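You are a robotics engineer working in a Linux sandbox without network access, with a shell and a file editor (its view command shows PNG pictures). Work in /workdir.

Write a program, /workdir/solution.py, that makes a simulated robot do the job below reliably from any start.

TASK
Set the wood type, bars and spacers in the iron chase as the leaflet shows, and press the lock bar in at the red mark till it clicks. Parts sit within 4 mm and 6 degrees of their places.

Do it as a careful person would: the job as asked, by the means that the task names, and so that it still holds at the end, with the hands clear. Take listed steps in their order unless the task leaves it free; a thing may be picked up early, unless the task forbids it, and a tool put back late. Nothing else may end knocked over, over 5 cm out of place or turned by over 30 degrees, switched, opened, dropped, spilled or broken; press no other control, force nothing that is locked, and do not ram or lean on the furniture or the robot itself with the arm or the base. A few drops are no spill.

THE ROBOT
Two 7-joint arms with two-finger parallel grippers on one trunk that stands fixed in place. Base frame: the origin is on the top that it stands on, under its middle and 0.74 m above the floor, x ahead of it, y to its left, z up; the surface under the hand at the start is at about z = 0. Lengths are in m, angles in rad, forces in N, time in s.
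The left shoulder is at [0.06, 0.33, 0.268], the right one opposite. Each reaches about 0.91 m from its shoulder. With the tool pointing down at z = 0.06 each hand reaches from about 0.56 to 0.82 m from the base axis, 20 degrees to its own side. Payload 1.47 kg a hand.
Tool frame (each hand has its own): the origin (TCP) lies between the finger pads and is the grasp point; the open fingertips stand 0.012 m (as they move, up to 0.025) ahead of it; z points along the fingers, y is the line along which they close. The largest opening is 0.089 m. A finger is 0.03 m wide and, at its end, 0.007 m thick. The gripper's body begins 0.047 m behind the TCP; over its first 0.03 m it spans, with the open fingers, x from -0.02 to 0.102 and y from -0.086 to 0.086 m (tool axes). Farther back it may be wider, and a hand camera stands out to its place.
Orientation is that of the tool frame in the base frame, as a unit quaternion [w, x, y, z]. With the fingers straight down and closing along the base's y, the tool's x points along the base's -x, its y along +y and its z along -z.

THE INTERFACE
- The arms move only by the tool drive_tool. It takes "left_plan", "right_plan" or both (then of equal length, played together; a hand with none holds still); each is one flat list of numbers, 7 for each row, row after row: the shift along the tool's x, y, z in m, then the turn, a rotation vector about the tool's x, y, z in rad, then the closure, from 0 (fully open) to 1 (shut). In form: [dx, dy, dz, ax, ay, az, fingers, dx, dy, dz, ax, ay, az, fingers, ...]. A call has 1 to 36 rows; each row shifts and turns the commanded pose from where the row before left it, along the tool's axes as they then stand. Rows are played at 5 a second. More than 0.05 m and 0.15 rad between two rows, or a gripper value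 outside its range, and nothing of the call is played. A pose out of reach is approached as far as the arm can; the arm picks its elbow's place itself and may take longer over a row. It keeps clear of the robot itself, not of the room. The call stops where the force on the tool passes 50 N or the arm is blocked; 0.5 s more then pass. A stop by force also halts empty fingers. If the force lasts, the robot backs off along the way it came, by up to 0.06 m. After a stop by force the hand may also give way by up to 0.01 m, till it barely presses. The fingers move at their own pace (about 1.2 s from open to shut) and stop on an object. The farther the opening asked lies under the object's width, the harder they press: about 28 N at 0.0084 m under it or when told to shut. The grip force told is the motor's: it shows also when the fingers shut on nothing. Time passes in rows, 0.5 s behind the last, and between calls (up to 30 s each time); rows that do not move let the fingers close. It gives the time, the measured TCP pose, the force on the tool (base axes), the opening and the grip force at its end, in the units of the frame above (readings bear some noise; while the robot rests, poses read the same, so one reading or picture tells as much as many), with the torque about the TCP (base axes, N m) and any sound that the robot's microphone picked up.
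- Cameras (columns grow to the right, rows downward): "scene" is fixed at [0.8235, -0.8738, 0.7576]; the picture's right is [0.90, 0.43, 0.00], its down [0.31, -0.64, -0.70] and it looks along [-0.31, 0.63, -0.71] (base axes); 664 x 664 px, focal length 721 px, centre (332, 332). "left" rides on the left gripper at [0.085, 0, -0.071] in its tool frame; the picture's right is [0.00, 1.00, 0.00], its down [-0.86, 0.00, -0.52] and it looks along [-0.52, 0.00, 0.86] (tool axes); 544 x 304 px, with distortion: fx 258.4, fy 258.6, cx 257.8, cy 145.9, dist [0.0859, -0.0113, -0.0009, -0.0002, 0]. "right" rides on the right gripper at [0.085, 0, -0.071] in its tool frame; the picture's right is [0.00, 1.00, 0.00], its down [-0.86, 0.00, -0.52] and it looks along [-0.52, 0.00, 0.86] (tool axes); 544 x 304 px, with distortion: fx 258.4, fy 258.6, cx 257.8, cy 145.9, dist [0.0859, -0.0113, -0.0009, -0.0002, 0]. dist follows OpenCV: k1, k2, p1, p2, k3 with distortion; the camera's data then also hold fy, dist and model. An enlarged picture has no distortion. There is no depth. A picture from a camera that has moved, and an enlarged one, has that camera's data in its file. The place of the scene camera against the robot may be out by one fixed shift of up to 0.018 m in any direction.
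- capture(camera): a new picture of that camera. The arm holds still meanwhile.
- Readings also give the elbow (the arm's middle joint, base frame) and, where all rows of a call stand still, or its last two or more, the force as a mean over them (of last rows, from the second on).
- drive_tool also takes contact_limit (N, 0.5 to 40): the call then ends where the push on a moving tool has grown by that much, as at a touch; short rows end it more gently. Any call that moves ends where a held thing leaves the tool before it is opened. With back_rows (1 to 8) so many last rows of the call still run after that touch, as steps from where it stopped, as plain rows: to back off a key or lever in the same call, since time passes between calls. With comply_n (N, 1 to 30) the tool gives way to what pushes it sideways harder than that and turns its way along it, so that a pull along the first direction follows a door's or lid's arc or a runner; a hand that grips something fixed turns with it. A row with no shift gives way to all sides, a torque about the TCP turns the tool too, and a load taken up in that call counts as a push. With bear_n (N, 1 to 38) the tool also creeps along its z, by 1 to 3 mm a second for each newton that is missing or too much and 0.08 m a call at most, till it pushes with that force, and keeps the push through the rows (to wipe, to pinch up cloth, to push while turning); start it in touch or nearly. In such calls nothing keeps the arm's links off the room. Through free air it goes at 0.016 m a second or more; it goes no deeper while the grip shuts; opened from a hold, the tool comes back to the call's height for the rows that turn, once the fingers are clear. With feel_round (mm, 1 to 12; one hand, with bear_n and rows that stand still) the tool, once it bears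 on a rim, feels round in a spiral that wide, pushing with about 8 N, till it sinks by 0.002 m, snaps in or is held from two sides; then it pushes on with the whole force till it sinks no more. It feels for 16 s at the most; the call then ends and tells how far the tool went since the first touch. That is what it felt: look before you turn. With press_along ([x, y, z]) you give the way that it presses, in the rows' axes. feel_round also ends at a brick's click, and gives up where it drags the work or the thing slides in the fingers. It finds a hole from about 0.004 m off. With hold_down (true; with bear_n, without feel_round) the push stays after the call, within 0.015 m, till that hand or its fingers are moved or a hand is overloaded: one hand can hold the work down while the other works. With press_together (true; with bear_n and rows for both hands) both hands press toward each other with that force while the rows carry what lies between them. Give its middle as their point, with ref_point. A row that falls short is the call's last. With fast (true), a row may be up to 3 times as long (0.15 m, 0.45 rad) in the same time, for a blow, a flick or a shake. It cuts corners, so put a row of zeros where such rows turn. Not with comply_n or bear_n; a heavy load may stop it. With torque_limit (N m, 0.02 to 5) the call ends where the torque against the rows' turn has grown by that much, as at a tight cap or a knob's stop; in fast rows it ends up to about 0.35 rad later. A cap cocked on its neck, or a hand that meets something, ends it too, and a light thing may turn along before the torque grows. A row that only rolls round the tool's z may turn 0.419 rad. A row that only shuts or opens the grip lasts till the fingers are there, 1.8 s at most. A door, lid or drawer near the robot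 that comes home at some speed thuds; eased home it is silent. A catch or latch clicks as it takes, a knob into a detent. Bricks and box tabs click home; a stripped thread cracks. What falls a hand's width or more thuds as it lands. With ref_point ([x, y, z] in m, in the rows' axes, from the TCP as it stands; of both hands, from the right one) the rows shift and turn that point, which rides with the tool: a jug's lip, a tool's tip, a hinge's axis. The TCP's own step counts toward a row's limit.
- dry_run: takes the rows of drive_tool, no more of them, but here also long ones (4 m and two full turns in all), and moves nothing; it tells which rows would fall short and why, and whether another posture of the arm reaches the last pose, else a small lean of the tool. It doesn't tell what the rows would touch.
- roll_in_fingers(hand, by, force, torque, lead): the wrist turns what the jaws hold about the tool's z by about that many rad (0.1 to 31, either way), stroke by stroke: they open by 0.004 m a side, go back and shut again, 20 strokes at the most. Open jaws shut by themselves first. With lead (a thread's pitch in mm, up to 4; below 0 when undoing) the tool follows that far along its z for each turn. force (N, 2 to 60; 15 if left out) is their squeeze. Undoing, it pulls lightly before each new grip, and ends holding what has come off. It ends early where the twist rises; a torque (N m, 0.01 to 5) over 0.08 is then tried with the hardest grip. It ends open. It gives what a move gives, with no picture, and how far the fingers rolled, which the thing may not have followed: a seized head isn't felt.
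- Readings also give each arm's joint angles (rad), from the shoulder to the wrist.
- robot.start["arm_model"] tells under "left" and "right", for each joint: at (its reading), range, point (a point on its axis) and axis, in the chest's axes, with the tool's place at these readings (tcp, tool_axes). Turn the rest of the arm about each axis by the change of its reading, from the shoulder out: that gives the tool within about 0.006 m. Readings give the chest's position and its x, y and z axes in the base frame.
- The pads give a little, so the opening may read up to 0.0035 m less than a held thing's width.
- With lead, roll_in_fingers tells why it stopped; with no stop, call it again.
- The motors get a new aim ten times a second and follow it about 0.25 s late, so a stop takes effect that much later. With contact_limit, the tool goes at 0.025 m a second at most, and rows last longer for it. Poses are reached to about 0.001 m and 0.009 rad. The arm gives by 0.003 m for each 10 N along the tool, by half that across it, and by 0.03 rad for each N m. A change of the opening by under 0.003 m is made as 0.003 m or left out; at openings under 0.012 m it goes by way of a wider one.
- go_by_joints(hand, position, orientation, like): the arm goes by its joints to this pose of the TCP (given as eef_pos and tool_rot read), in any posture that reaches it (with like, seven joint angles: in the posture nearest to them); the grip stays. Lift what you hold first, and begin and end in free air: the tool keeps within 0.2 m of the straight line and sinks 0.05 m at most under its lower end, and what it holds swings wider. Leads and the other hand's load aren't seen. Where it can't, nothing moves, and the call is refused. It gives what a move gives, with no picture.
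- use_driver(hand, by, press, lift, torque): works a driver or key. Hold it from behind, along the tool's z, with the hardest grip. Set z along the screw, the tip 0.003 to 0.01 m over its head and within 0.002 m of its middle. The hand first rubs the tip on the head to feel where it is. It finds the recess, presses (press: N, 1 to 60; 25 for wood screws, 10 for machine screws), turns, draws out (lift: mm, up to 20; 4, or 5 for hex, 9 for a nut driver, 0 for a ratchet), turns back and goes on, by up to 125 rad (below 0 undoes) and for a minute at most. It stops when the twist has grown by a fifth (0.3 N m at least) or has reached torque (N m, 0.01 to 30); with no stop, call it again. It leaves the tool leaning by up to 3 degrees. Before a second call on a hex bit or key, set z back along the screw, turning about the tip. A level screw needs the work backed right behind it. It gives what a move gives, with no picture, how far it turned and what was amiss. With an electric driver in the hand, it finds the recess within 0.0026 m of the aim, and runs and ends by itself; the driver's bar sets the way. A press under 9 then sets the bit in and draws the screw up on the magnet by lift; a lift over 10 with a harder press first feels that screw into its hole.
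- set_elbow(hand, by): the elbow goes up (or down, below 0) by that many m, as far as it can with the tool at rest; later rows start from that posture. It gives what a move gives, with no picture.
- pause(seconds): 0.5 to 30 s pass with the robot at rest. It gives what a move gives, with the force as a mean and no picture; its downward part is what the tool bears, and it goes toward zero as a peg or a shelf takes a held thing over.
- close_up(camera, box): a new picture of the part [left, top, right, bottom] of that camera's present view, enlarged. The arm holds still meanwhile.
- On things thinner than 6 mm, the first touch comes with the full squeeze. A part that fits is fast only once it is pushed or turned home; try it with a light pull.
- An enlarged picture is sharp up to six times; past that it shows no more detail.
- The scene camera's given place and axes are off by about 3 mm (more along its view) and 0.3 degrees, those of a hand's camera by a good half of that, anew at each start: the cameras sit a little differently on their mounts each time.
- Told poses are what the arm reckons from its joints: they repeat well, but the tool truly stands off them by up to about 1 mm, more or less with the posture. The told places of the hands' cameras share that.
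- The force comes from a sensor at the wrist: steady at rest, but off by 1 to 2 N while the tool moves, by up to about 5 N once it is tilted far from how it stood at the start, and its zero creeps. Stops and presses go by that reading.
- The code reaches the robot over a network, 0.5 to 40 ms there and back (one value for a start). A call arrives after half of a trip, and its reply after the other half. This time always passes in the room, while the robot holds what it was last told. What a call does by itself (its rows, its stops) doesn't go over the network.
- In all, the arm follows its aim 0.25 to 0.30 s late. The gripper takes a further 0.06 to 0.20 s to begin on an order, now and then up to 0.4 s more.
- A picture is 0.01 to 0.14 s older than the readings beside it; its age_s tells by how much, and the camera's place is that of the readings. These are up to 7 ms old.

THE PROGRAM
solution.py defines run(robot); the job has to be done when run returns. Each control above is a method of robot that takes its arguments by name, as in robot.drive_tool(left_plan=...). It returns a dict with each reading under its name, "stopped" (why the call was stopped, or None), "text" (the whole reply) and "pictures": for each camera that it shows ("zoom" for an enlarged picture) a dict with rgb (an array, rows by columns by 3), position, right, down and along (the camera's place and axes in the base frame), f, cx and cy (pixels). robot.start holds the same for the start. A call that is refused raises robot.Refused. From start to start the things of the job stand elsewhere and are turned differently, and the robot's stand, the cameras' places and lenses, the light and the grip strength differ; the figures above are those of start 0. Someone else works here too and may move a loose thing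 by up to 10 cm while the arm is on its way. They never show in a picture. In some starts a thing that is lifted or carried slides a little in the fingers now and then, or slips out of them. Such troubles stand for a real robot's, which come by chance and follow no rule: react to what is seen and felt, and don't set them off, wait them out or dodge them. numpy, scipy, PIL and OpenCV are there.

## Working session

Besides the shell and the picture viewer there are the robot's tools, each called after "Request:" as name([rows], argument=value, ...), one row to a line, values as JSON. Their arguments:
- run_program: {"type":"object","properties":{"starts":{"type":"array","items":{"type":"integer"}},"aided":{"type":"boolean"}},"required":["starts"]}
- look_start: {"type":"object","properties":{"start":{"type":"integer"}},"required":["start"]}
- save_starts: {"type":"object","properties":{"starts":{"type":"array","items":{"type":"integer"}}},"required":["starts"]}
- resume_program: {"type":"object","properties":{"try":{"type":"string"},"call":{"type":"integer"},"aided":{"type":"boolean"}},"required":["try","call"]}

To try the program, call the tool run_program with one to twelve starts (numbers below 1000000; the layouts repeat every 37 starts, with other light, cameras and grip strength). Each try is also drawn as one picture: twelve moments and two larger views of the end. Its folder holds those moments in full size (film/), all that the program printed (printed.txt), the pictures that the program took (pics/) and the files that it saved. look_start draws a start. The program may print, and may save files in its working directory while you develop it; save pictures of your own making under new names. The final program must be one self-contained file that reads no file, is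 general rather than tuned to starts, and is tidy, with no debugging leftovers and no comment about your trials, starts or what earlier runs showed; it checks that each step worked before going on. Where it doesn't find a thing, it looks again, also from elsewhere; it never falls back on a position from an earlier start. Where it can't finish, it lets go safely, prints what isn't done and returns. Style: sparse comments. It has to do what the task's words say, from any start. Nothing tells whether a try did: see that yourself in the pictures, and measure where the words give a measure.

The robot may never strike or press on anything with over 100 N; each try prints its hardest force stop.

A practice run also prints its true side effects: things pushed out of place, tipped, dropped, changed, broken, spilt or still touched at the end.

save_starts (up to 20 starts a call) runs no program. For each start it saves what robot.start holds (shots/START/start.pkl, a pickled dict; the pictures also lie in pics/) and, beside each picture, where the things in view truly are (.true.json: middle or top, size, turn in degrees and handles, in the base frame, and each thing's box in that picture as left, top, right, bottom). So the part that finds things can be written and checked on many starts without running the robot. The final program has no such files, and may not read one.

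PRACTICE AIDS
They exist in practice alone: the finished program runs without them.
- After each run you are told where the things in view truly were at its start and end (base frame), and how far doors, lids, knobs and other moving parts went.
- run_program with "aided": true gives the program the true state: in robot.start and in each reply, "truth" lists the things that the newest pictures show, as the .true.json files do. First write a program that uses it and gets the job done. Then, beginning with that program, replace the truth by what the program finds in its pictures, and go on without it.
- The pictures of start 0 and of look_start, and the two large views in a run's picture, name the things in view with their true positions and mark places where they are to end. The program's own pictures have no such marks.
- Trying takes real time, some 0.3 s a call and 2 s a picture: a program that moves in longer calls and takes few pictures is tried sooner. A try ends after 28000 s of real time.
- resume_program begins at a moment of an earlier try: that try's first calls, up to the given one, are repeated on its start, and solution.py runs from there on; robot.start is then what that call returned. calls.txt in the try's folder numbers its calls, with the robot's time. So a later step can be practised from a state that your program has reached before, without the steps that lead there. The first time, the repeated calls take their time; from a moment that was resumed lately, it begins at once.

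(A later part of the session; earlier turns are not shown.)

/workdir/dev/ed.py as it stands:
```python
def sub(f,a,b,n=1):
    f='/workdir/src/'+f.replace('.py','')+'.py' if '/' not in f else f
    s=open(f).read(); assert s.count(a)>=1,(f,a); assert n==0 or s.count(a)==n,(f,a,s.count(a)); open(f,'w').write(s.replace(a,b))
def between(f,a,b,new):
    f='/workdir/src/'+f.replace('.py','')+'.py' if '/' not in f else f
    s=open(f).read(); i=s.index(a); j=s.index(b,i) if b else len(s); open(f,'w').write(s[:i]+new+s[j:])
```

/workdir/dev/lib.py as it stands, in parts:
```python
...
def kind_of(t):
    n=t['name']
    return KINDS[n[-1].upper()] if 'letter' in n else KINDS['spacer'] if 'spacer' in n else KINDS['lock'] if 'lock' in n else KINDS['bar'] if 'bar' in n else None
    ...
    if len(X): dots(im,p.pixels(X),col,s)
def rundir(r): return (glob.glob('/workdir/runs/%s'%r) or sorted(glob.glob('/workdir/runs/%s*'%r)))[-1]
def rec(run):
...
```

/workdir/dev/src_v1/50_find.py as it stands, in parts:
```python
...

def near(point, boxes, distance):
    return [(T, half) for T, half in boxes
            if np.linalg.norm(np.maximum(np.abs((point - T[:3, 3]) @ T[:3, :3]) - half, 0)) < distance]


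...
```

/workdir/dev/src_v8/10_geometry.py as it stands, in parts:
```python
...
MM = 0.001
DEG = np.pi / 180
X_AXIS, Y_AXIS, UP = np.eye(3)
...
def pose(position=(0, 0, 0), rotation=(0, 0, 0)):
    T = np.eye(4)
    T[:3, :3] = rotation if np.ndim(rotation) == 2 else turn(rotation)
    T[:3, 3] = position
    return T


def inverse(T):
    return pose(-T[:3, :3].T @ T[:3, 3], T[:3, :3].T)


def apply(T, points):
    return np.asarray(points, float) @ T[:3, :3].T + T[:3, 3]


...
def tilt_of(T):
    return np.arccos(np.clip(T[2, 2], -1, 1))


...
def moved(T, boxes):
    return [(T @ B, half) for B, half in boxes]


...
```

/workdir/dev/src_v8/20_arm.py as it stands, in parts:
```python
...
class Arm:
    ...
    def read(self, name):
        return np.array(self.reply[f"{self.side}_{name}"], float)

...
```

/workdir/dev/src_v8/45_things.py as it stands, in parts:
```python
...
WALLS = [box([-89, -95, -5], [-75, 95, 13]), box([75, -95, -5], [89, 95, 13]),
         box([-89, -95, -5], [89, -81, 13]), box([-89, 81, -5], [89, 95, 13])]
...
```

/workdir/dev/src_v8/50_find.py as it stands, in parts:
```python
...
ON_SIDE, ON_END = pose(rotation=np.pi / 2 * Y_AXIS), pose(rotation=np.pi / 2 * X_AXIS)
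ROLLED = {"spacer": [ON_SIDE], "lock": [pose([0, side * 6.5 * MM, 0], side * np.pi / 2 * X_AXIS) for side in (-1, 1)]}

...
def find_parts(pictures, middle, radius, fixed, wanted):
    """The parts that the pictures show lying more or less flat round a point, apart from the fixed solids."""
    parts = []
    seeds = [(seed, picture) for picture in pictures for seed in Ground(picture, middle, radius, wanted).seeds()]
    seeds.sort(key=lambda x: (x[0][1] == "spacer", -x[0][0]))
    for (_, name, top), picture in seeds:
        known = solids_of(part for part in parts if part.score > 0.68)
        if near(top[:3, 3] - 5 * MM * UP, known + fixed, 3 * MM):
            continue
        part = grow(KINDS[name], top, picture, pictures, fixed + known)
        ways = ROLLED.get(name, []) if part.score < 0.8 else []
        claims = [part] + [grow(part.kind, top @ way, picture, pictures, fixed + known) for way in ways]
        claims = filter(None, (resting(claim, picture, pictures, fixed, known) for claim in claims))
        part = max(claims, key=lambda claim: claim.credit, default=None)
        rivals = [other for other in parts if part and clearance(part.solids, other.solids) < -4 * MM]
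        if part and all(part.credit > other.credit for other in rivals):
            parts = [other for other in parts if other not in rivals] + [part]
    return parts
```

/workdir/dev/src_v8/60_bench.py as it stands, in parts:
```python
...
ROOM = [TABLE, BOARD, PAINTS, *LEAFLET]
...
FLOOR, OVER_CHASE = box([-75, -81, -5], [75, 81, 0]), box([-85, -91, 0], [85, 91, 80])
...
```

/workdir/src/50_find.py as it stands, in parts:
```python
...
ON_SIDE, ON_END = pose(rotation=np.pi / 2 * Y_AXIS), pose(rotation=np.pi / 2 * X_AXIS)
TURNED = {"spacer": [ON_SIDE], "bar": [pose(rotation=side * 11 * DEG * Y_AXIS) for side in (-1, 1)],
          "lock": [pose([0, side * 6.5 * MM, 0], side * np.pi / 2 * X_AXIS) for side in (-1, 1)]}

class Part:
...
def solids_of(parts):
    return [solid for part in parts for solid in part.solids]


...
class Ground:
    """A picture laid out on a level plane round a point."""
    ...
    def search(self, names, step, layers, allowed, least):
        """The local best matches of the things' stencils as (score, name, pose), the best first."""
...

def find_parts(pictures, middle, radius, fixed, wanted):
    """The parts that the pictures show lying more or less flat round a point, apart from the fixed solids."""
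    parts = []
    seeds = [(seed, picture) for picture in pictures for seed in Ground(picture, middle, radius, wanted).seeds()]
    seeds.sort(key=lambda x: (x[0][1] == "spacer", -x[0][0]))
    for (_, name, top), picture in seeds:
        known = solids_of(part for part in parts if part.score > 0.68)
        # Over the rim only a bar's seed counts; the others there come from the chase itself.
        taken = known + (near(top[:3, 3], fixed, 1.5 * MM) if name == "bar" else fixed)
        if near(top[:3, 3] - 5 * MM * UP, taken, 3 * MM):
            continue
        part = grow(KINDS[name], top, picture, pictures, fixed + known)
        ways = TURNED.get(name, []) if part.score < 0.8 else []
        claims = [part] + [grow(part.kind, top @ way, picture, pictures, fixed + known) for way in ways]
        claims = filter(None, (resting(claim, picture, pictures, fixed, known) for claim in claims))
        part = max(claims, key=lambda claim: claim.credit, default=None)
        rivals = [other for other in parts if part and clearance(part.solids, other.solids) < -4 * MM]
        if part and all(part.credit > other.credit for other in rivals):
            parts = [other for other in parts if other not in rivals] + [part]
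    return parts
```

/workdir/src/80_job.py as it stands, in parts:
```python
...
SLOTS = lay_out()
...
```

View /workdir/dev/o.png

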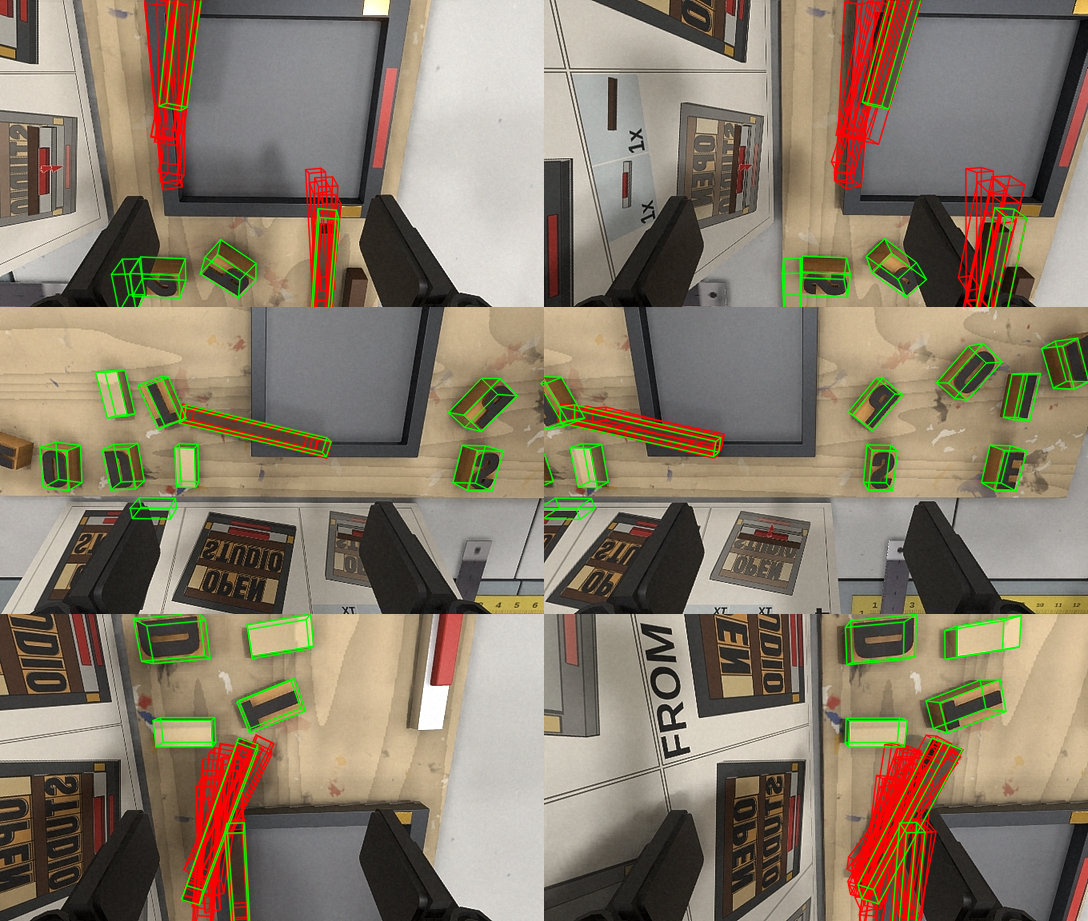

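```bash
cd /workdir/dev; cat > e2.py <<'EOF'
from ed import *
sub('50_find','''TURNED = {"spacer": [ON_SIDE], "bar": [pose(rotation=side * 11 * DEG * Y_AXIS) for side in (-1, 1)],
          "lock": [pose([0, side * 6.5 * MM, 0], side * np.pi / 2 * X_AXIS) for side in (-1, 1)]}''','''ROLLED = {"spacer": [ON_SIDE], "lock": [pose([0, side * 6.5 * MM, 0], side * np.pi / 2 * X_AXIS) for side in (-1, 1)]}''')
sub('50_find','ways = TURNED.get(name','ways = ROLLED.get(name')
EOF
python3 e2.py; diff -r src_v8 ../src
cat > n10.py <<'EOF'
# bars found on recorded looks, old rule against new rule
from lib import *
import lib, os, multiprocessing as mp
cv2.setNumThreads(1)
src=open('/workdir/dev/src_v8/50_find.py').read(); exec(src[src.index('def find_parts'):].replace('def find_parts','def old_find'),lib.__dict__)
_s=Ground.seeds
def seeds(self):
    layer=self.layer
    return self.search(["bar"], 3, [layer("brown")], layer("brown", 3 * MM) > 0.6, 0.45)
Ground.seeds=seeds
def go(run):
    R,P,S,D=rec(os.path.basename(run)); out=[]; cnt=tot=0
    for L in D['looks']:
        if not L['count']: continue
        pics=[P[i] for i in sorted(P) if i<=L['n']][-L['count']:]; TR=[t for p in pics for t in p.truth or [] if kind_of(t)]
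        fixed=moved(L['room'],ROOM)+moved(L['chase'],[FLOOR,*WALLS])+solids_of(Part(SLOTS[i].kind,T) for i,T in L['set'])
        target=L['target']; middle=np.r_[target[:2],max(L['chase'][2,3]+15*MM,target[2]+8*MM)]; cnt+=1
        w=lambda x:(apply(inverse(L['room']),x)[...,1]<0.18)&(np.abs(x-middle).max(-1)<L['distance'])
        a,b=lib.old_find(pics,middle,L['distance'],fixed,w),find_parts(pics,middle,L['distance'],fixed,w); tot+=len(b)
        for tag,x,y in (('NEW',b,a),('LOST',a,b)):
            for p in x:
                if any(np.linalg.norm(p.place-q.place)<0.004 for q in y): continue
                d=min([np.linalg.norm(t['centre']-p.place) for t in TR if kind_of(t) is p.kind] or [9])
                out.append('%s %d %s t%.0f %.2f d%.0f set%d'%(tag,L['n'],np.round(apply(inverse(L['chase']),p.place)*1e3).astype(int),tilt_of(p.T)/DEG,p.score,d*1e3,len(L['set'])))
        for p in pics:
            for a in ('layers','values','free','rays'): p.__dict__.pop(a,0)
    return '%s looks %d bars %d: %s'%(os.path.basename(run),cnt,tot,'; '.join(out))
runs=[r for a in sys.argv[1:] for r in sorted(glob.glob('/workdir/runs/%s*'%a))]
with mp.Pool(2) as p:
    for s in p.imap(go,runs): print(s,flush=True)
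EOF
nproc; time OMP_NUM_THREADS=1 timeout 560 python3 n10.py 032 031 030
```

```text
diff -r src_v8/50_find.py ../src/50_find.py
157a158,164
> def ends_shown(kind, T, picture, others):
>     """Whether both ends of a long part have its colour; its sides would fit just as well further along."""
>     points, normals, _ = kind.skin
>     ends = [side * points[:, 0] > points[:, 0].max() - 7 * MM for side in (-1, 1)]
>     return all(colouring(kind, T, [picture], others, (points[end], normals[end])) > 0.15 for end in ends)
> 
> 
243c250,252
<         if near(top[:3, 3] - 5 * MM * UP, known + fixed, 3 * MM):
---
>         # Over the rim only a bar's seed counts; the others there come from the chase itself.
>         taken = known + (near(top[:3, 3], fixed, 1.5 * MM) if name == "bar" else fixed)
>         if near(top[:3, 3] - 5 * MM * UP, taken, 3 * MM):
diff -r src_v8/80_job.py ../src/80_job.py
174a175
>         displaced = kind.long and bench.misses_at(part.place) < 2 and not ends_shown(kind, T, picture, others)
176c177
<         if judge(kind, T, [picture], others) < 0.4 or apart(T, part.T)[0] > 6 * MM:
---
>         if displaced or judge(kind, T, [picture], others) < 0.4 or apart(T, part.T)[0] > 6 * MM:
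2
032_start78 looks 27 bars 25: 
032_start80 looks 27 bars 19: 
032_start82 looks 22 bars 14: 
032_start83 looks 25 bars 18: 
032_start85 looks 26 bars 21: 
032_start86 looks 24 bars 20: 
032_start87 looks 27 bars 22: 
032_start89 looks 29 bars 23: 
031_start38 looks 80 bars 43: 
031_start40 looks 48 bars 34: 
031_start44 looks 67 bars 41: 
031_start47 looks 78 bars 58: 
031_start51 looks 75 bars 38: NEW 74 [87 27 22] t0 0.83 d1 set0
031_start52 looks 57 bars 39: 
030_start54 looks 4 bars 3: 
real	1m34.045s
user	2m52.587s
sys	0m2.993s
```

```bash
cd /workdir; python3 dev/build.py final; cp solution.py dev/final_v3.py; md5sum solution.py; awk 'length>120' solution.py | wc -l; cd dev; cat endv.py; python3 endv.py 034
```

```text
1968 lines
6c9c6dbc824bbf6ed293f577d953ae8b  solution.py
0
import sys,glob,cv2,numpy as np
ims=[]
for r in sorted(glob.glob('/workdir/runs/%s*'%sys.argv[1])):
    im=cv2.imread(r+'/film.png')[600:,640:]; cv2.putText(im,r.split('_')[-1],(5,18),0,0.7,(255,255,255),2); ims.append(im)
while len(ims)%3: ims.append(ims[0]*0)
cv2.imwrite('o.png',np.vstack([np.hstack(ims[i:i+3]) for i in range(0,len(ims),3)]))
```

View /workdir/dev/o.png

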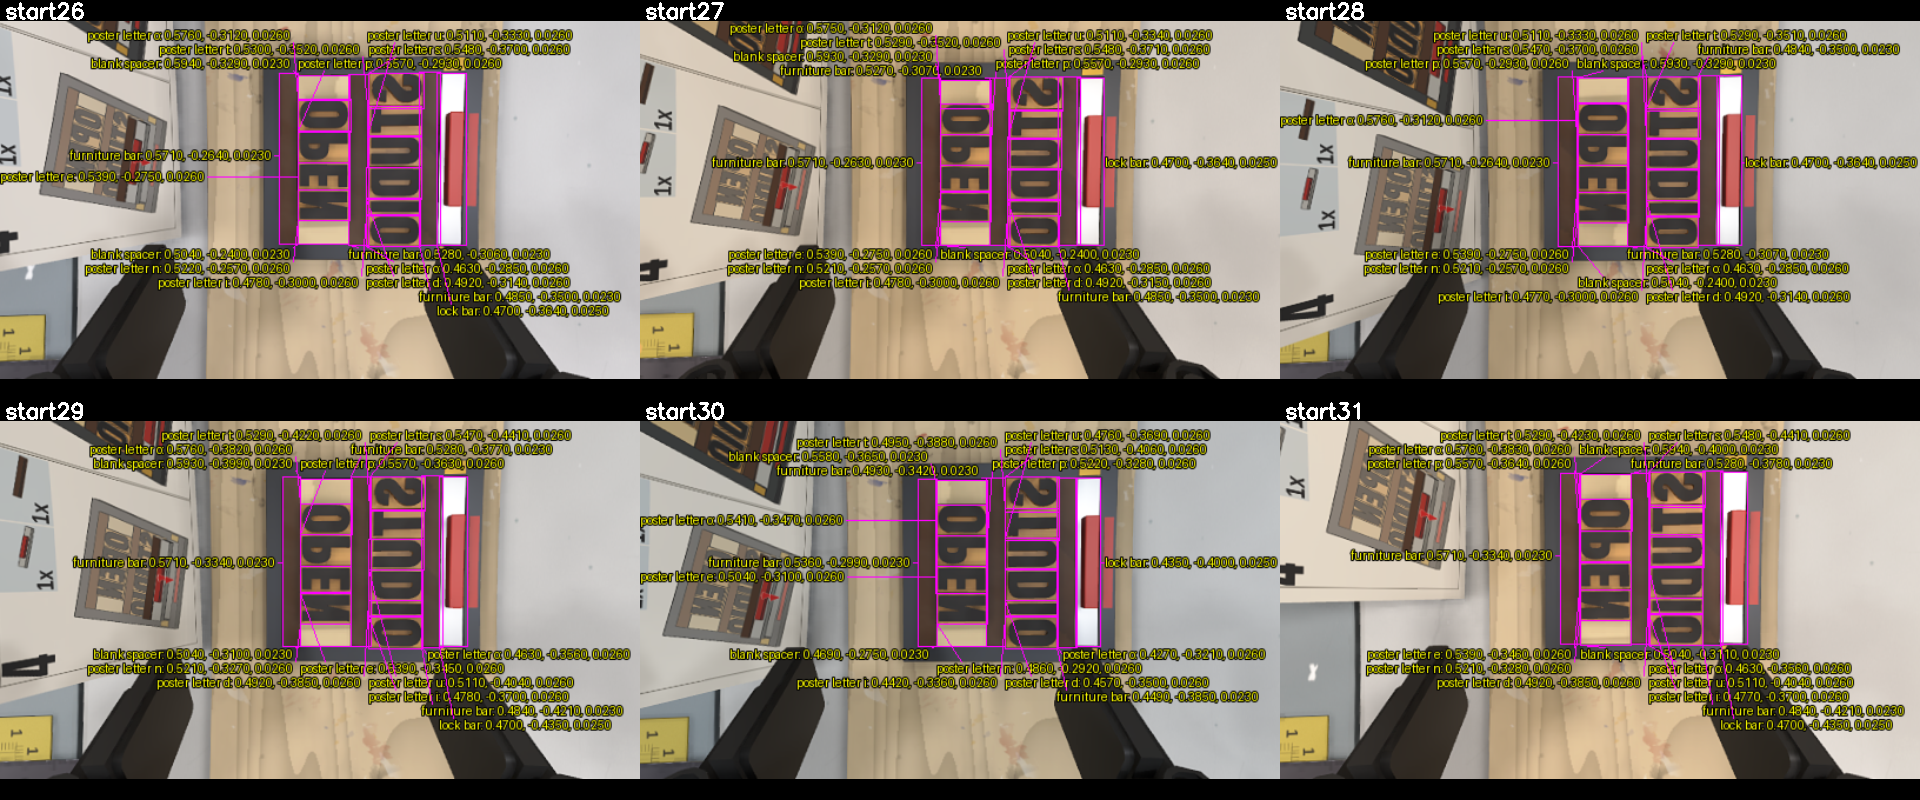

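Request:
run_program(starts=[28,100,101,102,103,104])

```text
start 28: the program ran to its end; ended at 880 s after 543 calls; force stops 0; side effects: none; picture: runs/035_start28/film.png
truly, at the start (base frame, m): furniture bar middle [0.354, -0.227, 0.018], turned -44.0 degrees; blank spacer middle [0.709, -0.351, 0.018], turned -47.0 degrees; poster letter o middle [0.805, -0.448, 0.021], turned -53.0 degrees; poster letter p middle [0.442, -0.182, 0.021], turned 98.0 degrees; poster letter e middle [0.387, -0.029, 0.021], turned -47.0 degrees; poster letter n middle [0.835, -0.503, 0.021], turned -155.0 degrees; blank spacer middle [0.703, -0.454, 0.018], turned -39.0 degrees; furniture bar middle [0.656, -0.503, 0.018], turned -45.0 degrees; poster letter s middle [0.483, -0.125, 0.021], turned -47.0 degrees; poster letter t middle [0.674, -0.414, 0.021], turned -25.0 degrees; poster letter u middle [0.276, -0.076, 0.021], turned 163.0 degrees; poster letter d middle [0.757, -0.4, 0.021], turned -42.0 degrees; poster letter i middle [0.332, -0.083, 0.021], turned -45.0 degrees; poster letter o middle [0.356, -0.139, 0.021], turned -82.0 degrees; furniture bar middle [0.295, -0.214, 0.018], turned -45.0 degrees; lock bar middle [0.62, -0.54, 0.02], turned -45.0 degrees
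truly, at the end (base frame, m): furniture bar middle [0.485, -0.35, 0.023], turned -45.0 degrees; blank spacer middle [0.504, -0.24, 0.023], turned 135.0 degrees; poster letter o middle [0.463, -0.285, 0.026], turned 135.0 degrees; poster letter p middle [0.557, -0.293, 0.026], turned -45.0 degrees; poster letter e middle [0.539, -0.275, 0.026], turned -45.0 degrees; poster letter n middle [0.521, -0.257, 0.026], turned -45.0 degrees; blank spacer middle [0.593, -0.329, 0.023], turned -45.0 degrees; furniture bar middle [0.571, -0.264, 0.023], turned -45.0 degrees; poster letter s middle [0.548, -0.37, 0.026], turned -45.0 degrees; poster letter t middle [0.53, -0.352, 0.026], turned -45.0 degrees; poster letter u middle [0.512, -0.334, 0.026], turned -45.0 degrees; poster letter d middle [0.492, -0.314, 0.026], turned -45.0 degrees; poster letter i middle [0.478, -0.3, 0.026], turned -45.0 degrees; poster letter o middle [0.576, -0.312, 0.026], turned 135.0 degrees; furniture bar middle [0.528, -0.307, 0.023], turned -45.0 degrees; lock bar middle [0.47, -0.364, 0.025], turned -45.0 degrees
The forme is set and the lock bar has clicked.

start 100: the program ran to its end; ended at 984 s after 581 calls; force stops 0; side effects: none; picture: runs/035_start100/film.png
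truly, at the start (base frame, m): furniture bar middle [0.331, -0.178, 0.018], turned -45.0 degrees; blank spacer middle [0.708, -0.325, 0.018], turned -113.0 degrees; poster letter o middle [0.808, -0.496, 0.021], turned -7.0 degrees; poster letter p middle [0.409, -0.175, 0.021], turned -57.0 degrees; poster letter e middle [0.407, -0.028, 0.021], turned -10.0 degrees; poster letter n middle [0.795, -0.585, 0.021], turned 82.0 degrees; blank spacer middle [0.711, -0.464, 0.018], turned -132.0 degrees; furniture bar middle [0.656, -0.503, 0.018], turned -45.0 degrees; poster letter s middle [0.483, -0.125, 0.021], turned -47.0 degrees; poster letter t middle [0.658, -0.428, 0.021], turned 144.0 degrees; poster letter u middle [0.435, -0.077, 0.021], turned -41.0 degrees; poster letter d middle [0.774, -0.407, 0.021], turned -30.0 degrees; poster letter i middle [0.332, -0.083, 0.021], turned -45.0 degrees; poster letter o middle [0.38, -0.132, 0.021], turned -45.0 degrees; furniture bar middle [0.295, -0.214, 0.018], turned -45.0 degrees; lock bar middle [0.572, -0.551, 0.019], turned -107.0 degrees
truly, at the end (base frame, m): furniture bar middle [0.528, -0.307, 0.023], turned 135.0 degrees; blank spacer middle [0.504, -0.24, 0.023], turned -45.0 degrees; poster letter o middle [0.463, -0.285, 0.026], turned -45.0 degrees; poster letter p middle [0.557, -0.293, 0.026], turned -45.0 degrees; poster letter e middle [0.539, -0.275, 0.026], turned -45.0 degrees; poster letter n middle [0.521, -0.257, 0.026], turned 135.0 degrees; blank spacer middle [0.593, -0.329, 0.023], turned 135.0 degrees; furniture bar middle [0.571, -0.263, 0.023], turned -45.0 degrees; poster letter s middle [0.548, -0.37, 0.026], turned -45.0 degrees; poster letter t middle [0.529, -0.352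, 0.026], turned -45.0 degrees; poster letter u middle [0.511, -0.333, 0.026], turned -45.0 degrees; poster letter d middle [0.492, -0.314, 0.026], turned -45.0 degrees; poster letter i middle [0.477, -0.3, 0.026], turned -45.0 degrees; poster letter o middle [0.576, -0.312, 0.026], turned 135.0 degrees; furniture bar middle [0.484, -0.35, 0.023], turned -45.0 degrees; lock bar middle [0.47, -0.364, 0.025], turned -45.0 degrees
Setback: the E is no longer where it was.
The forme is set and the lock bar has clicked.

start 101: the program ran to its end; ended at 948 s after 570 calls; force stops 0; side effects: none; picture: runs/035_start101/film.png
truly, at the start (base frame, m): furniture bar middle [0.331, -0.178, 0.018], turned -45.0 degrees; blank spacer middle [0.709, -0.351, 0.018], turned -47.0 degrees; poster letter o middle [0.834, -0.486, 0.021], turned 12.0 degrees; poster letter p middle [0.422, -0.194, 0.021], turned 178.0 degrees; poster letter e middle [0.387, -0.029, 0.021], turned -47.0 degrees; poster letter n middle [0.75, -0.576, 0.021], turned -10.0 degrees; blank spacer middle [0.703, -0.454, 0.018], turned -39.0 degrees; furniture bar middle [0.656, -0.503, 0.018], turned -45.0 degrees; poster letter s middle [0.484, -0.1, 0.021], turned -62.0 degrees; poster letter t middle [0.627, -0.398, 0.021], turned 169.0 degrees; poster letter u middle [0.251, -0.094, 0.021], turned 40.0 degrees; poster letter d middle [0.757, -0.4, 0.021], turned -42.0 degrees; poster letter i middle [0.286, -0.037, 0.021], turned -111.0 degrees; poster letter o middle [0.361, -0.148, 0.021], turned 39.0 degrees; furniture bar middle [0.283, -0.25, 0.017], turned 176.0 degrees; lock bar middle [0.565, -0.525, 0.02], turned 157.0 degrees
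truly, at the end (base frame, m): furniture bar middle [0.528, -0.307, 0.023], turned 135.0 degrees; blank spacer middle [0.504, -0.24, 0.023], turned 135.0 degrees; poster letter o middle [0.463, -0.286, 0.026], turned 135.0 degrees; poster letter p middle [0.557, -0.292, 0.026], turned -45.0 degrees; poster letter e middle [0.539, -0.275, 0.026], turned -45.0 degrees; poster letter n middle [0.521, -0.257, 0.026], turned -45.0 degrees; blank spacer middle [0.593, -0.329, 0.023], turned 135.0 degrees; furniture bar middle [0.571, -0.263, 0.023], turned -45.0 degrees; poster letter s middle [0.548, -0.371, 0.026], turned -45.0 degrees; poster letter t middle [0.529, -0.352, 0.026], turned -45.0 degrees; poster letter u middle [0.511, -0.334, 0.026], turned -45.0 degrees; poster letter d middle [0.492, -0.315, 0.026], turned -45.0 degrees; poster letter i middle [0.477, -0.3, 0.026], turned -45.0 degrees; poster letter o middle [0.576, -0.311, 0.026], turned -45.0 degrees; furniture bar middle [0.484, -0.351, 0.023], turned 135.0 degrees; lock bar middle [0.47, -0.364, 0.025], turned 135.0 degrees
Setback: a move was cut short (stopped in row 11 (right hand): the held thing left the tool; the commanded pose is now the measured one).
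The forme is set and the lock bar has clicked.

start 102: the program ran to its end; ended at 1067 s after 620 calls; force stops 0; side effects: none; picture: runs/035_start102/film.png
truly, at the start (base frame, m): furniture bar middle [0.354, -0.227, 0.018], turned -44.0 degrees; blank spacer middle [0.709, -0.351, 0.018], turned -47.0 degrees; poster letter o middle [0.805, -0.448, 0.021], turned -53.0 degrees; poster letter p middle [0.442, -0.182, 0.021], turned 98.0 degrees; poster letter e middle [0.387, -0.029, 0.021], turned -47.0 degrees; poster letter n middle [0.835, -0.503, 0.021], turned -155.0 degrees; blank spacer middle [0.703, -0.454, 0.018], turned -39.0 degrees; furniture bar middle [0.656, -0.503, 0.018], turned -45.0 degrees; poster letter s middle [0.483, -0.125, 0.021], turned -47.0 degrees; poster letter t middle [0.674, -0.414, 0.021], turned -25.0 degrees; poster letter u middle [0.276, -0.076, 0.021], turned 163.0 degrees; poster letter d middle [0.757, -0.4, 0.021], turned -42.0 degrees; poster letter i middle [0.332, -0.083, 0.021], turned -45.0 degrees; poster letter o middle [0.356, -0.139, 0.021], turned -82.0 degrees; furniture bar middle [0.295, -0.214, 0.018], turned -45.0 degrees; lock bar middle [0.62, -0.54, 0.02], turned -45.0 degrees
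truly, at the end (base frame, m): furniture bar middle [0.484, -0.35, 0.023], turned 135.0 degrees; blank spacer middle [0.504, -0.24, 0.023], turned 135.0 degrees; poster letter o middle [0.463, -0.286, 0.026], turned -44.0 degrees; poster letter p middle [0.558, -0.293, 0.026], turned -45.0 degrees; poster letter e middle [0.539, -0.275, 0.026], turned -45.0 degrees; poster letter n middle [0.522, -0.257, 0.026], turned -45.0 degrees; blank spacer middle [0.594, -0.329, 0.023], turned -45.0 degrees; furniture bar middle [0.571, -0.264, 0.023], turned -45.0 degrees; poster letter s middle [0.548, -0.371, 0.026], turned -45.0 degrees; poster letter t middle [0.53, -0.352, 0.026], turned -45.0 degrees; poster letter u middle [0.511, -0.334, 0.026], turned -45.0 degrees; poster letter d middle [0.492, -0.315, 0.026], turned -45.0 degrees; poster letter i middle [0.478, -0.3, 0.026], turned -45.0 degrees; poster letter o middle [0.576, -0.312, 0.026], turned 135.0 degrees; furniture bar middle [0.528, -0.307, 0.023], turned -45.0 degrees; lock bar middle [0.47, -0.364, 0.025], turned -45.0 degrees
Setback: a move was cut short (stopped in row 10 (right hand): the held thing left the tool; the commanded pose is now the measured one).
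Setback: the bar slipped from the fingers.
The forme is set and the lock bar has clicked.

start 103: the program ran to its end; ended at 1043 s after 621 calls; force stops 0; side effects: none; picture: runs/035_start103/film.png
truly, at the start (base frame, m): furniture bar middle [0.331, -0.249, 0.018], turned -45.0 degrees; blank spacer middle [0.709, -0.422, 0.018], turned -47.0 degrees; poster letter o middle [0.859, -0.609, 0.018], turned 113.0 degrees; poster letter p middle [0.438, -0.239, 0.021], turned 102.0 degrees; poster letter e middle [0.4, -0.09, 0.021], turned 56.0 degrees; poster letter n middle [0.771, -0.663, 0.021], turned -179.0 degrees; blank spacer middle [0.699, -0.543, 0.018], turned -141.0 degrees; furniture bar middle [0.656, -0.574, 0.018], turned -45.0 degrees; poster letter s middle [0.479, -0.177, 0.021], turned 131.0 degrees; poster letter t middle [0.655, -0.477, 0.021], turned -45.0 degrees; poster letter u middle [0.315, -0.045, 0.021], turned 94.0 degrees; poster letter d middle [0.757, -0.47, 0.021], turned -42.0 degrees; poster letter i middle [0.339, -0.129, 0.021], turned -118.0 degrees; poster letter o middle [0.38, -0.202, 0.021], turned -45.0 degrees; furniture bar middle [0.295, -0.285, 0.018], turned -45.0 degrees; lock bar middle [0.62, -0.61, 0.02], turned -45.0 degrees
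truly, at the end (base frame, m): furniture bar middle [0.484, -0.421, 0.023], turned -45.0 degrees; blank spacer middle [0.504, -0.311, 0.023], turned -45.0 degrees; poster letter o middle [0.463, -0.356, 0.026], turned 135.0 degrees; poster letter p middle [0.557, -0.363, 0.026], turned -45.0 degrees; poster letter e middle [0.539, -0.345, 0.026], turned -45.0 degrees; poster letter n middle [0.521, -0.328, 0.026], turned -45.0 degrees; blank spacer middle [0.593, -0.399, 0.023], turned 135.0 degrees; furniture bar middle [0.571, -0.334, 0.023], turned -45.0 degrees; poster letter s middle [0.548, -0.441, 0.026], turned -45.0 degrees; poster letter t middle [0.53, -0.422, 0.026], turned -45.0 degrees; poster letter u middle [0.511, -0.404, 0.026], turned -45.0 degrees; poster letter d middle [0.492, -0.385, 0.026], turned -45.0 degrees; poster letter i middle [0.477, -0.371, 0.026], turned -45.0 degrees; poster letter o middle [0.576, -0.382, 0.026], turned -45.0 degrees; furniture bar middle [0.528, -0.377, 0.023], turned -45.0 degrees; lock bar middle [0.471, -0.435, 0.025], turned -45.0 degrees
Setback: a move was cut short (stopped in row 1 (right hand): the held thing left the tool; the commanded pose is now the measured one).
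Setback: a move was cut short (stopped in row 8 (right hand): the held thing left the tool; the commanded pose is now the measured one).
The forme is set and the lock bar has clicked.

start 104: the program ran to its end; ended at 995 s after 557 calls; force stops 0; side effects: none; picture: runs/035_start104/film.png
truly, at the start (base frame, m): furniture bar middle [0.296, -0.214, 0.018], turned -45.0 degrees; blank spacer middle [0.674, -0.387, 0.018], turned -47.0 degrees; poster letter o middle [0.795, -0.512, 0.021], turned -156.0 degrees; poster letter p middle [0.393, -0.215, 0.021], turned -45.0 degrees; poster letter e middle [0.314, -0.091, 0.021], turned 137.0 degrees; poster letter n middle [0.734, -0.587, 0.021], turned -140.0 degrees; blank spacer middle [0.668, -0.489, 0.018], turned -39.0 degrees; furniture bar middle [0.621, -0.539, 0.018], turned -45.0 degrees; poster letter s middle [0.448, -0.161, 0.021], turned -47.0 degrees; poster letter t middle [0.6, -0.45, 0.021], turned 3.0 degrees; poster letter d middle [0.722, -0.435, 0.021], turned -42.0 degrees; poster letter o middle [0.34, -0.139, 0.021], turned 6.0 degrees; furniture bar middle [0.26, -0.25, 0.018], turned -45.0 degrees; lock bar middle [0.568, -0.602, 0.02], turned 118.0 degrees; iron chase middle [0.484, -0.35, 0.019], turned -45.0 degrees; wood type work board middle [0.495, -0.339, 0.005], turned -45.0 degrees
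truly, at the end (base frame, m): furniture bar middle [0.492, -0.343, 0.023], turned 135.0 degrees; blank spacer middle [0.469, -0.275, 0.023], turned -45.0 degrees; poster letter o middle [0.427, -0.321, 0.026], turned 135.0 degrees; poster letter p middle [0.522, -0.328, 0.026], turned -45.0 degrees; poster letter e middle [0.504, -0.311, 0.026], turned -45.0 degrees; poster letter n middle [0.486, -0.292, 0.026], turned -45.0 degrees; blank spacer middle [0.558, -0.365, 0.023], turned -45.0 degrees; furniture bar middle [0.536, -0.299, 0.023], turned -45.0 degrees; poster letter s middle [0.448, -0.161, 0.021], turned -47.0 degrees; poster letter t middle [0.6, -0.45, 0.021], turned 3.0 degrees; poster letter u middle [0.488, -0.7, 0.013], turned -47.0 degrees; poster letter d middle [0.457, -0.351, 0.026], turned -45.0 degrees; poster letter i middle [0.442, -0.336, 0.026], turned -45.0 degrees; poster letter o middle [0.541, -0.347, 0.026], turned -45.0 degrees; furniture bar middle [0.26, -0.25, 0.018], turned -45.0 degrees; lock bar middle [0.568, -0.602, 0.02], turned 118.0 degrees
truly, parts that move: titanium white pail handle turns from -126 (shut) to 126 (open) degrees: 126 at the start, 126 to 126 on the way, 126 at the end
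Setback: the fingers missed the U.
Stopped: no U was found.
Not done: the U (part 12) is not in its place; the T (part 13) is not in its place; the S (part 14) is not in its place; the bar (part 15) is not in its place; the lock (part 16) is not in its place; the lock bar has not clicked.
```

```bash
cd /workdir/runs/035_start104; cat printed.txt; wc -l calls.txt; sed -n '330,560p' calls.txt | cut -c1-150 | grep -n -v "^.*drive_tool *$" | head -10; sed -n '395,440p' calls.txt | cut -c1-200; ls pics | tail -150 | grep png | tr '\n' ' '
```

```text
Setback: the fingers missed the U.
Stopped: no U was found.
Not done: the U (part 12) is not in its place; the T (part 13) is not in its place; the S (part 14) is not in its place; the bar (part 15) is not in its place; the lock (part 16) is not in its place; the lock bar has not clicked.
557 calls.txt
11:340 599.2 s close_up
13:342 600.8 s close_up
15:344 604.1 s close_up
17:346 605.7 s close_up
19:348 608.6 s close_up
25:354 618.1 s close_up
38:367 638.2 s close_up
40:369 639.8 s close_up
42:371 644.9 s close_up
44:373 646.5 s close_up
395 688.0 s close_up
396 689.5 s drive_tool
397 689.6 s close_up
398 695.8 s drive_tool
399 695.8 s close_up
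400 696.5 s drive_tool
401 699.3 s drive_tool
402 700.5 s drive_tool
403 701.9 s drive_tool
404 709.3 s drive_tool
405 710.3 s drive_tool
406 713.4 s drive_tool
407 714.9 s drive_tool
408 716.3 s drive_tool
409 720.9 s drive_tool
410 720.9 s close_up
411 722.5 s drive_tool
412 722.5 s close_up
413 726.3 s drive_tool
414 726.3 s close_up
415 727.9 s drive_tool
416 727.9 s close_up
417 732.9 s drive_tool
418 732.9 s close_up
419 734.9 s drive_tool
420 734.9 s close_up
421 743.5 s drive_tool
422 743.5 s close_up
423 745.1 s drive_tool
424 745.1 s close_up
425 748.9 s drive_tool
426 748.9 s close_up
427 750.6 s drive_tool
428 750.6 s close_up
429 755.8 s drive_tool
430 755.8 s close_up
431 757.8 s drive_tool
432 757.8 s close_up
433 766.5 s drive_tool
434 766.5 s close_up
435 768.1 s drive_tool
436 768.1 s close_up
437 772.0 s drive_tool
438 772.0 s close_up
439 773.6 s drive_tool
440 773.6 s close_up
442_zoom.png 444_zoom.png 446_zoom.png 458_zoom.png 460_zoom.png 462_zoom.png 464_zoom.png 466_zoom.png 468_zoom.png 470_zoom.png 472_zoom.png 475_zoom.png 477_zoom.png 479_zoom.png 481_zoom.png 483_zoom.png 485_zoom.png 487_zoom.png 489_zoom.png 491_zoom.png 493_zoom.png 495_zoom.png 497_zoom.png 500_zoom.png 502_zoom.png 505_zoom.png 507_zoom.png 510_zoom.png 512_zoom.png 514_zoom.png 516_zoom.png 518_zoom.png 520_zoom.png 522_zoom.png 525_zoom.png 527_zoom.png 529_zoom.png 531_zoom.png 533_zoom.png 535_zoom.png 537_zoom.png 539_zoom.png 541_zoom.png 543_zoom.png 545_zoom.png 547_zoom.png 549_zoom.png 552_zoom.png 554_zoom.png 556_zoom.png 558_zoom.png 560_zoom.png 562_zoom.png 564_zoom.png 566_zoom.png 568_zoom.png 570_zoom.png 573_zoom.png 575_zoom.png 577_zoom.png 580_zoom.png 582_zoom.png 584_zoom.png 586_zoom.png 588_zoom.png 590_zoom.png 592_zoom.png 594_zoom.png 596_zoom.png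 599_zoom.png 601_zoom.png 603_zoom.png 605_zoom.png 608_zoom.png 610_zoom.png 
```

View /workdir/runs/035_start104/film.png

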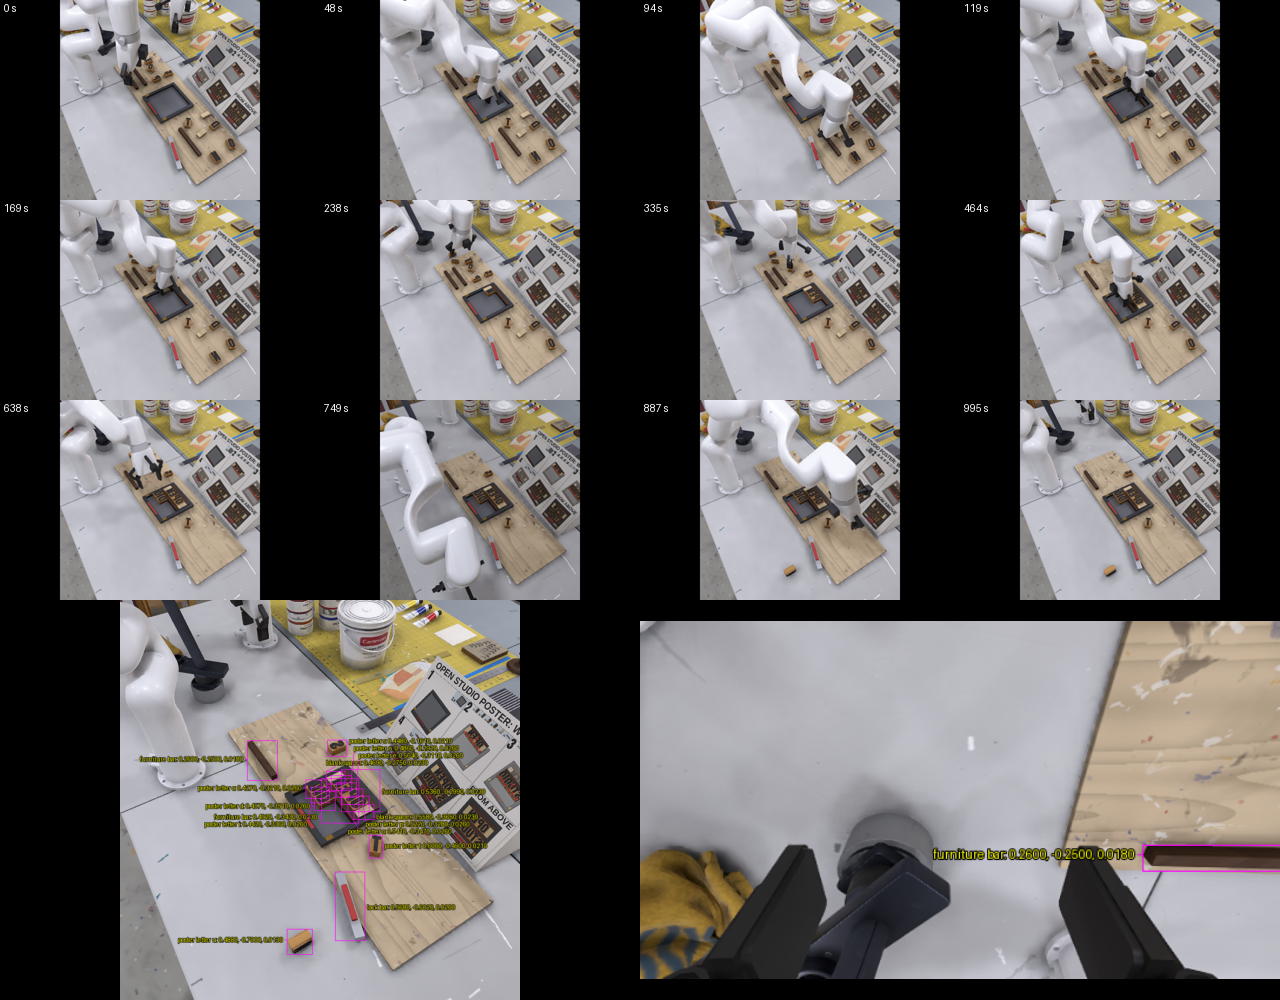

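```bash
cd /workdir/dev; cat mz.py; ls ../runs/035_start104/pics | grep png | sed 's/_zoom.png//' | tr '\n' ' ' | cut -c1-900; grep -n close_up ../runs/035_start104/calls.txt | awk '{print $2}' | tr '\n' ' ' | cut -c1-900
```

```text
import sys,cv2,numpy as np
run=sys.argv[1]; ims=[]
for n in sys.argv[2:]:
    im=cv2.imread('/workdir/runs/%s/pics/%03d_zoom.png'%(run,int(n))); s=min(480/im.shape[1],330/im.shape[0]); im=cv2.resize(im,None,fx=s,fy=s,interpolation=cv2.INTER_AREA)
    o=np.zeros((330,480,3),np.uint8); o[:im.shape[0],:im.shape[1]]=im[:330,:480]; cv2.putText(o,n,(5,22),0,0.8,(0,255,255),2); ims.append(o)
while len(ims)%4: ims.append(ims[0]*0)
cv2.imwrite('o1.png',np.vstack([np.hstack(ims[i:i+4]) for i in range(0,len(ims),4)]))
000_left.png 000_right.png 000_scene.png 004 006 009 011 014 018 020 021 031 033 036 038 041 043 047 049 053 055 058 065 084 087 089 091 099 106 121 124 126 128 132 139 153 155 158 160 162 169 184 186 188 191 193 199 214 216 218 220 222 229 243 245 248 251 257 264 279 281 283 285 287 294 311 313 315 318 320 331 333 335 341 355 357 360 362 364 371 384 386 388 391 393 399 413 415 417 419 421 423 425 434 436 438 440 442 444 446 458 460 462 464 466 468 470 472 475 477 479 481 483 485 487 489 491 493 495 497 500 502 505 507 510 512 514 516 518 520 522 525 527 529 531 533 535 537 539 541 543 545 547 549 552 554 556 558 560 562 564 566 568 570 573 575 577 580 582 584 586 588 590 592 594 596 599 601 603 605 608 610 
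11.2 15.8 17.8 22.4 26.4 35.6 39.0 39.0 54.9 56.9 60.5 62.5 66.9 68.9 74.5 76.5 86.4 88.0 93.8 103.1 131.7 133.3 136.2 137.8 155.8 165.1 187.2 188.8 192.8 194.3 202.4 212.6 233.1 234.7 238.4 240.0 244.2 256.9 280.5 282.1 284.4 286.0 291.9 300.6 321.2 322.8 326.3 327.9 333.8 343.3 364.2 365.8 371.0 372.6 390.8 399.5 426.2 427.8 431.1 432.6 436.3 448.8 482.4 484.1 487.9 489.6 496.9 520.8 522.4 525.1 535.2 555.3 556.9 562.0 563.5 568.9 578.8 599.2 600.8 604.1 605.7 608.6 618.1 638.2 639.8 644.9 646.5 650.7 652.3 659.5 672.6 674.5 680.6 682.1 688.0 689.6 695.8 720.9 722.5 726.3 727.9 732.9 734.9 743.5 745.1 748.9 750.6 755.8 757.8 766.5 768.1 772.0 773.6 779.5 781.5 784.3 786.3 793.9 795.9 801.2 803.2 813.0 815.1 822.4 824.0 827.8 829.4 834.2 836.1 842.3 844.3 850.0 852.0 856.3 858.3 862.0 864.0 868.9 870.9 877.5 879.5 887.4 889.4 894.4 896.4 899.5 901.5 910.8 912.7 915.2 917.2 925.8 927.8 9
```

```bash
cd /workdir/dev; python3 mz.py 035_start104 413 415 417 419 421 423 425 434 436 438 440 442 444 446 458 460 462 464 466 468
```

```text
(no output)
```

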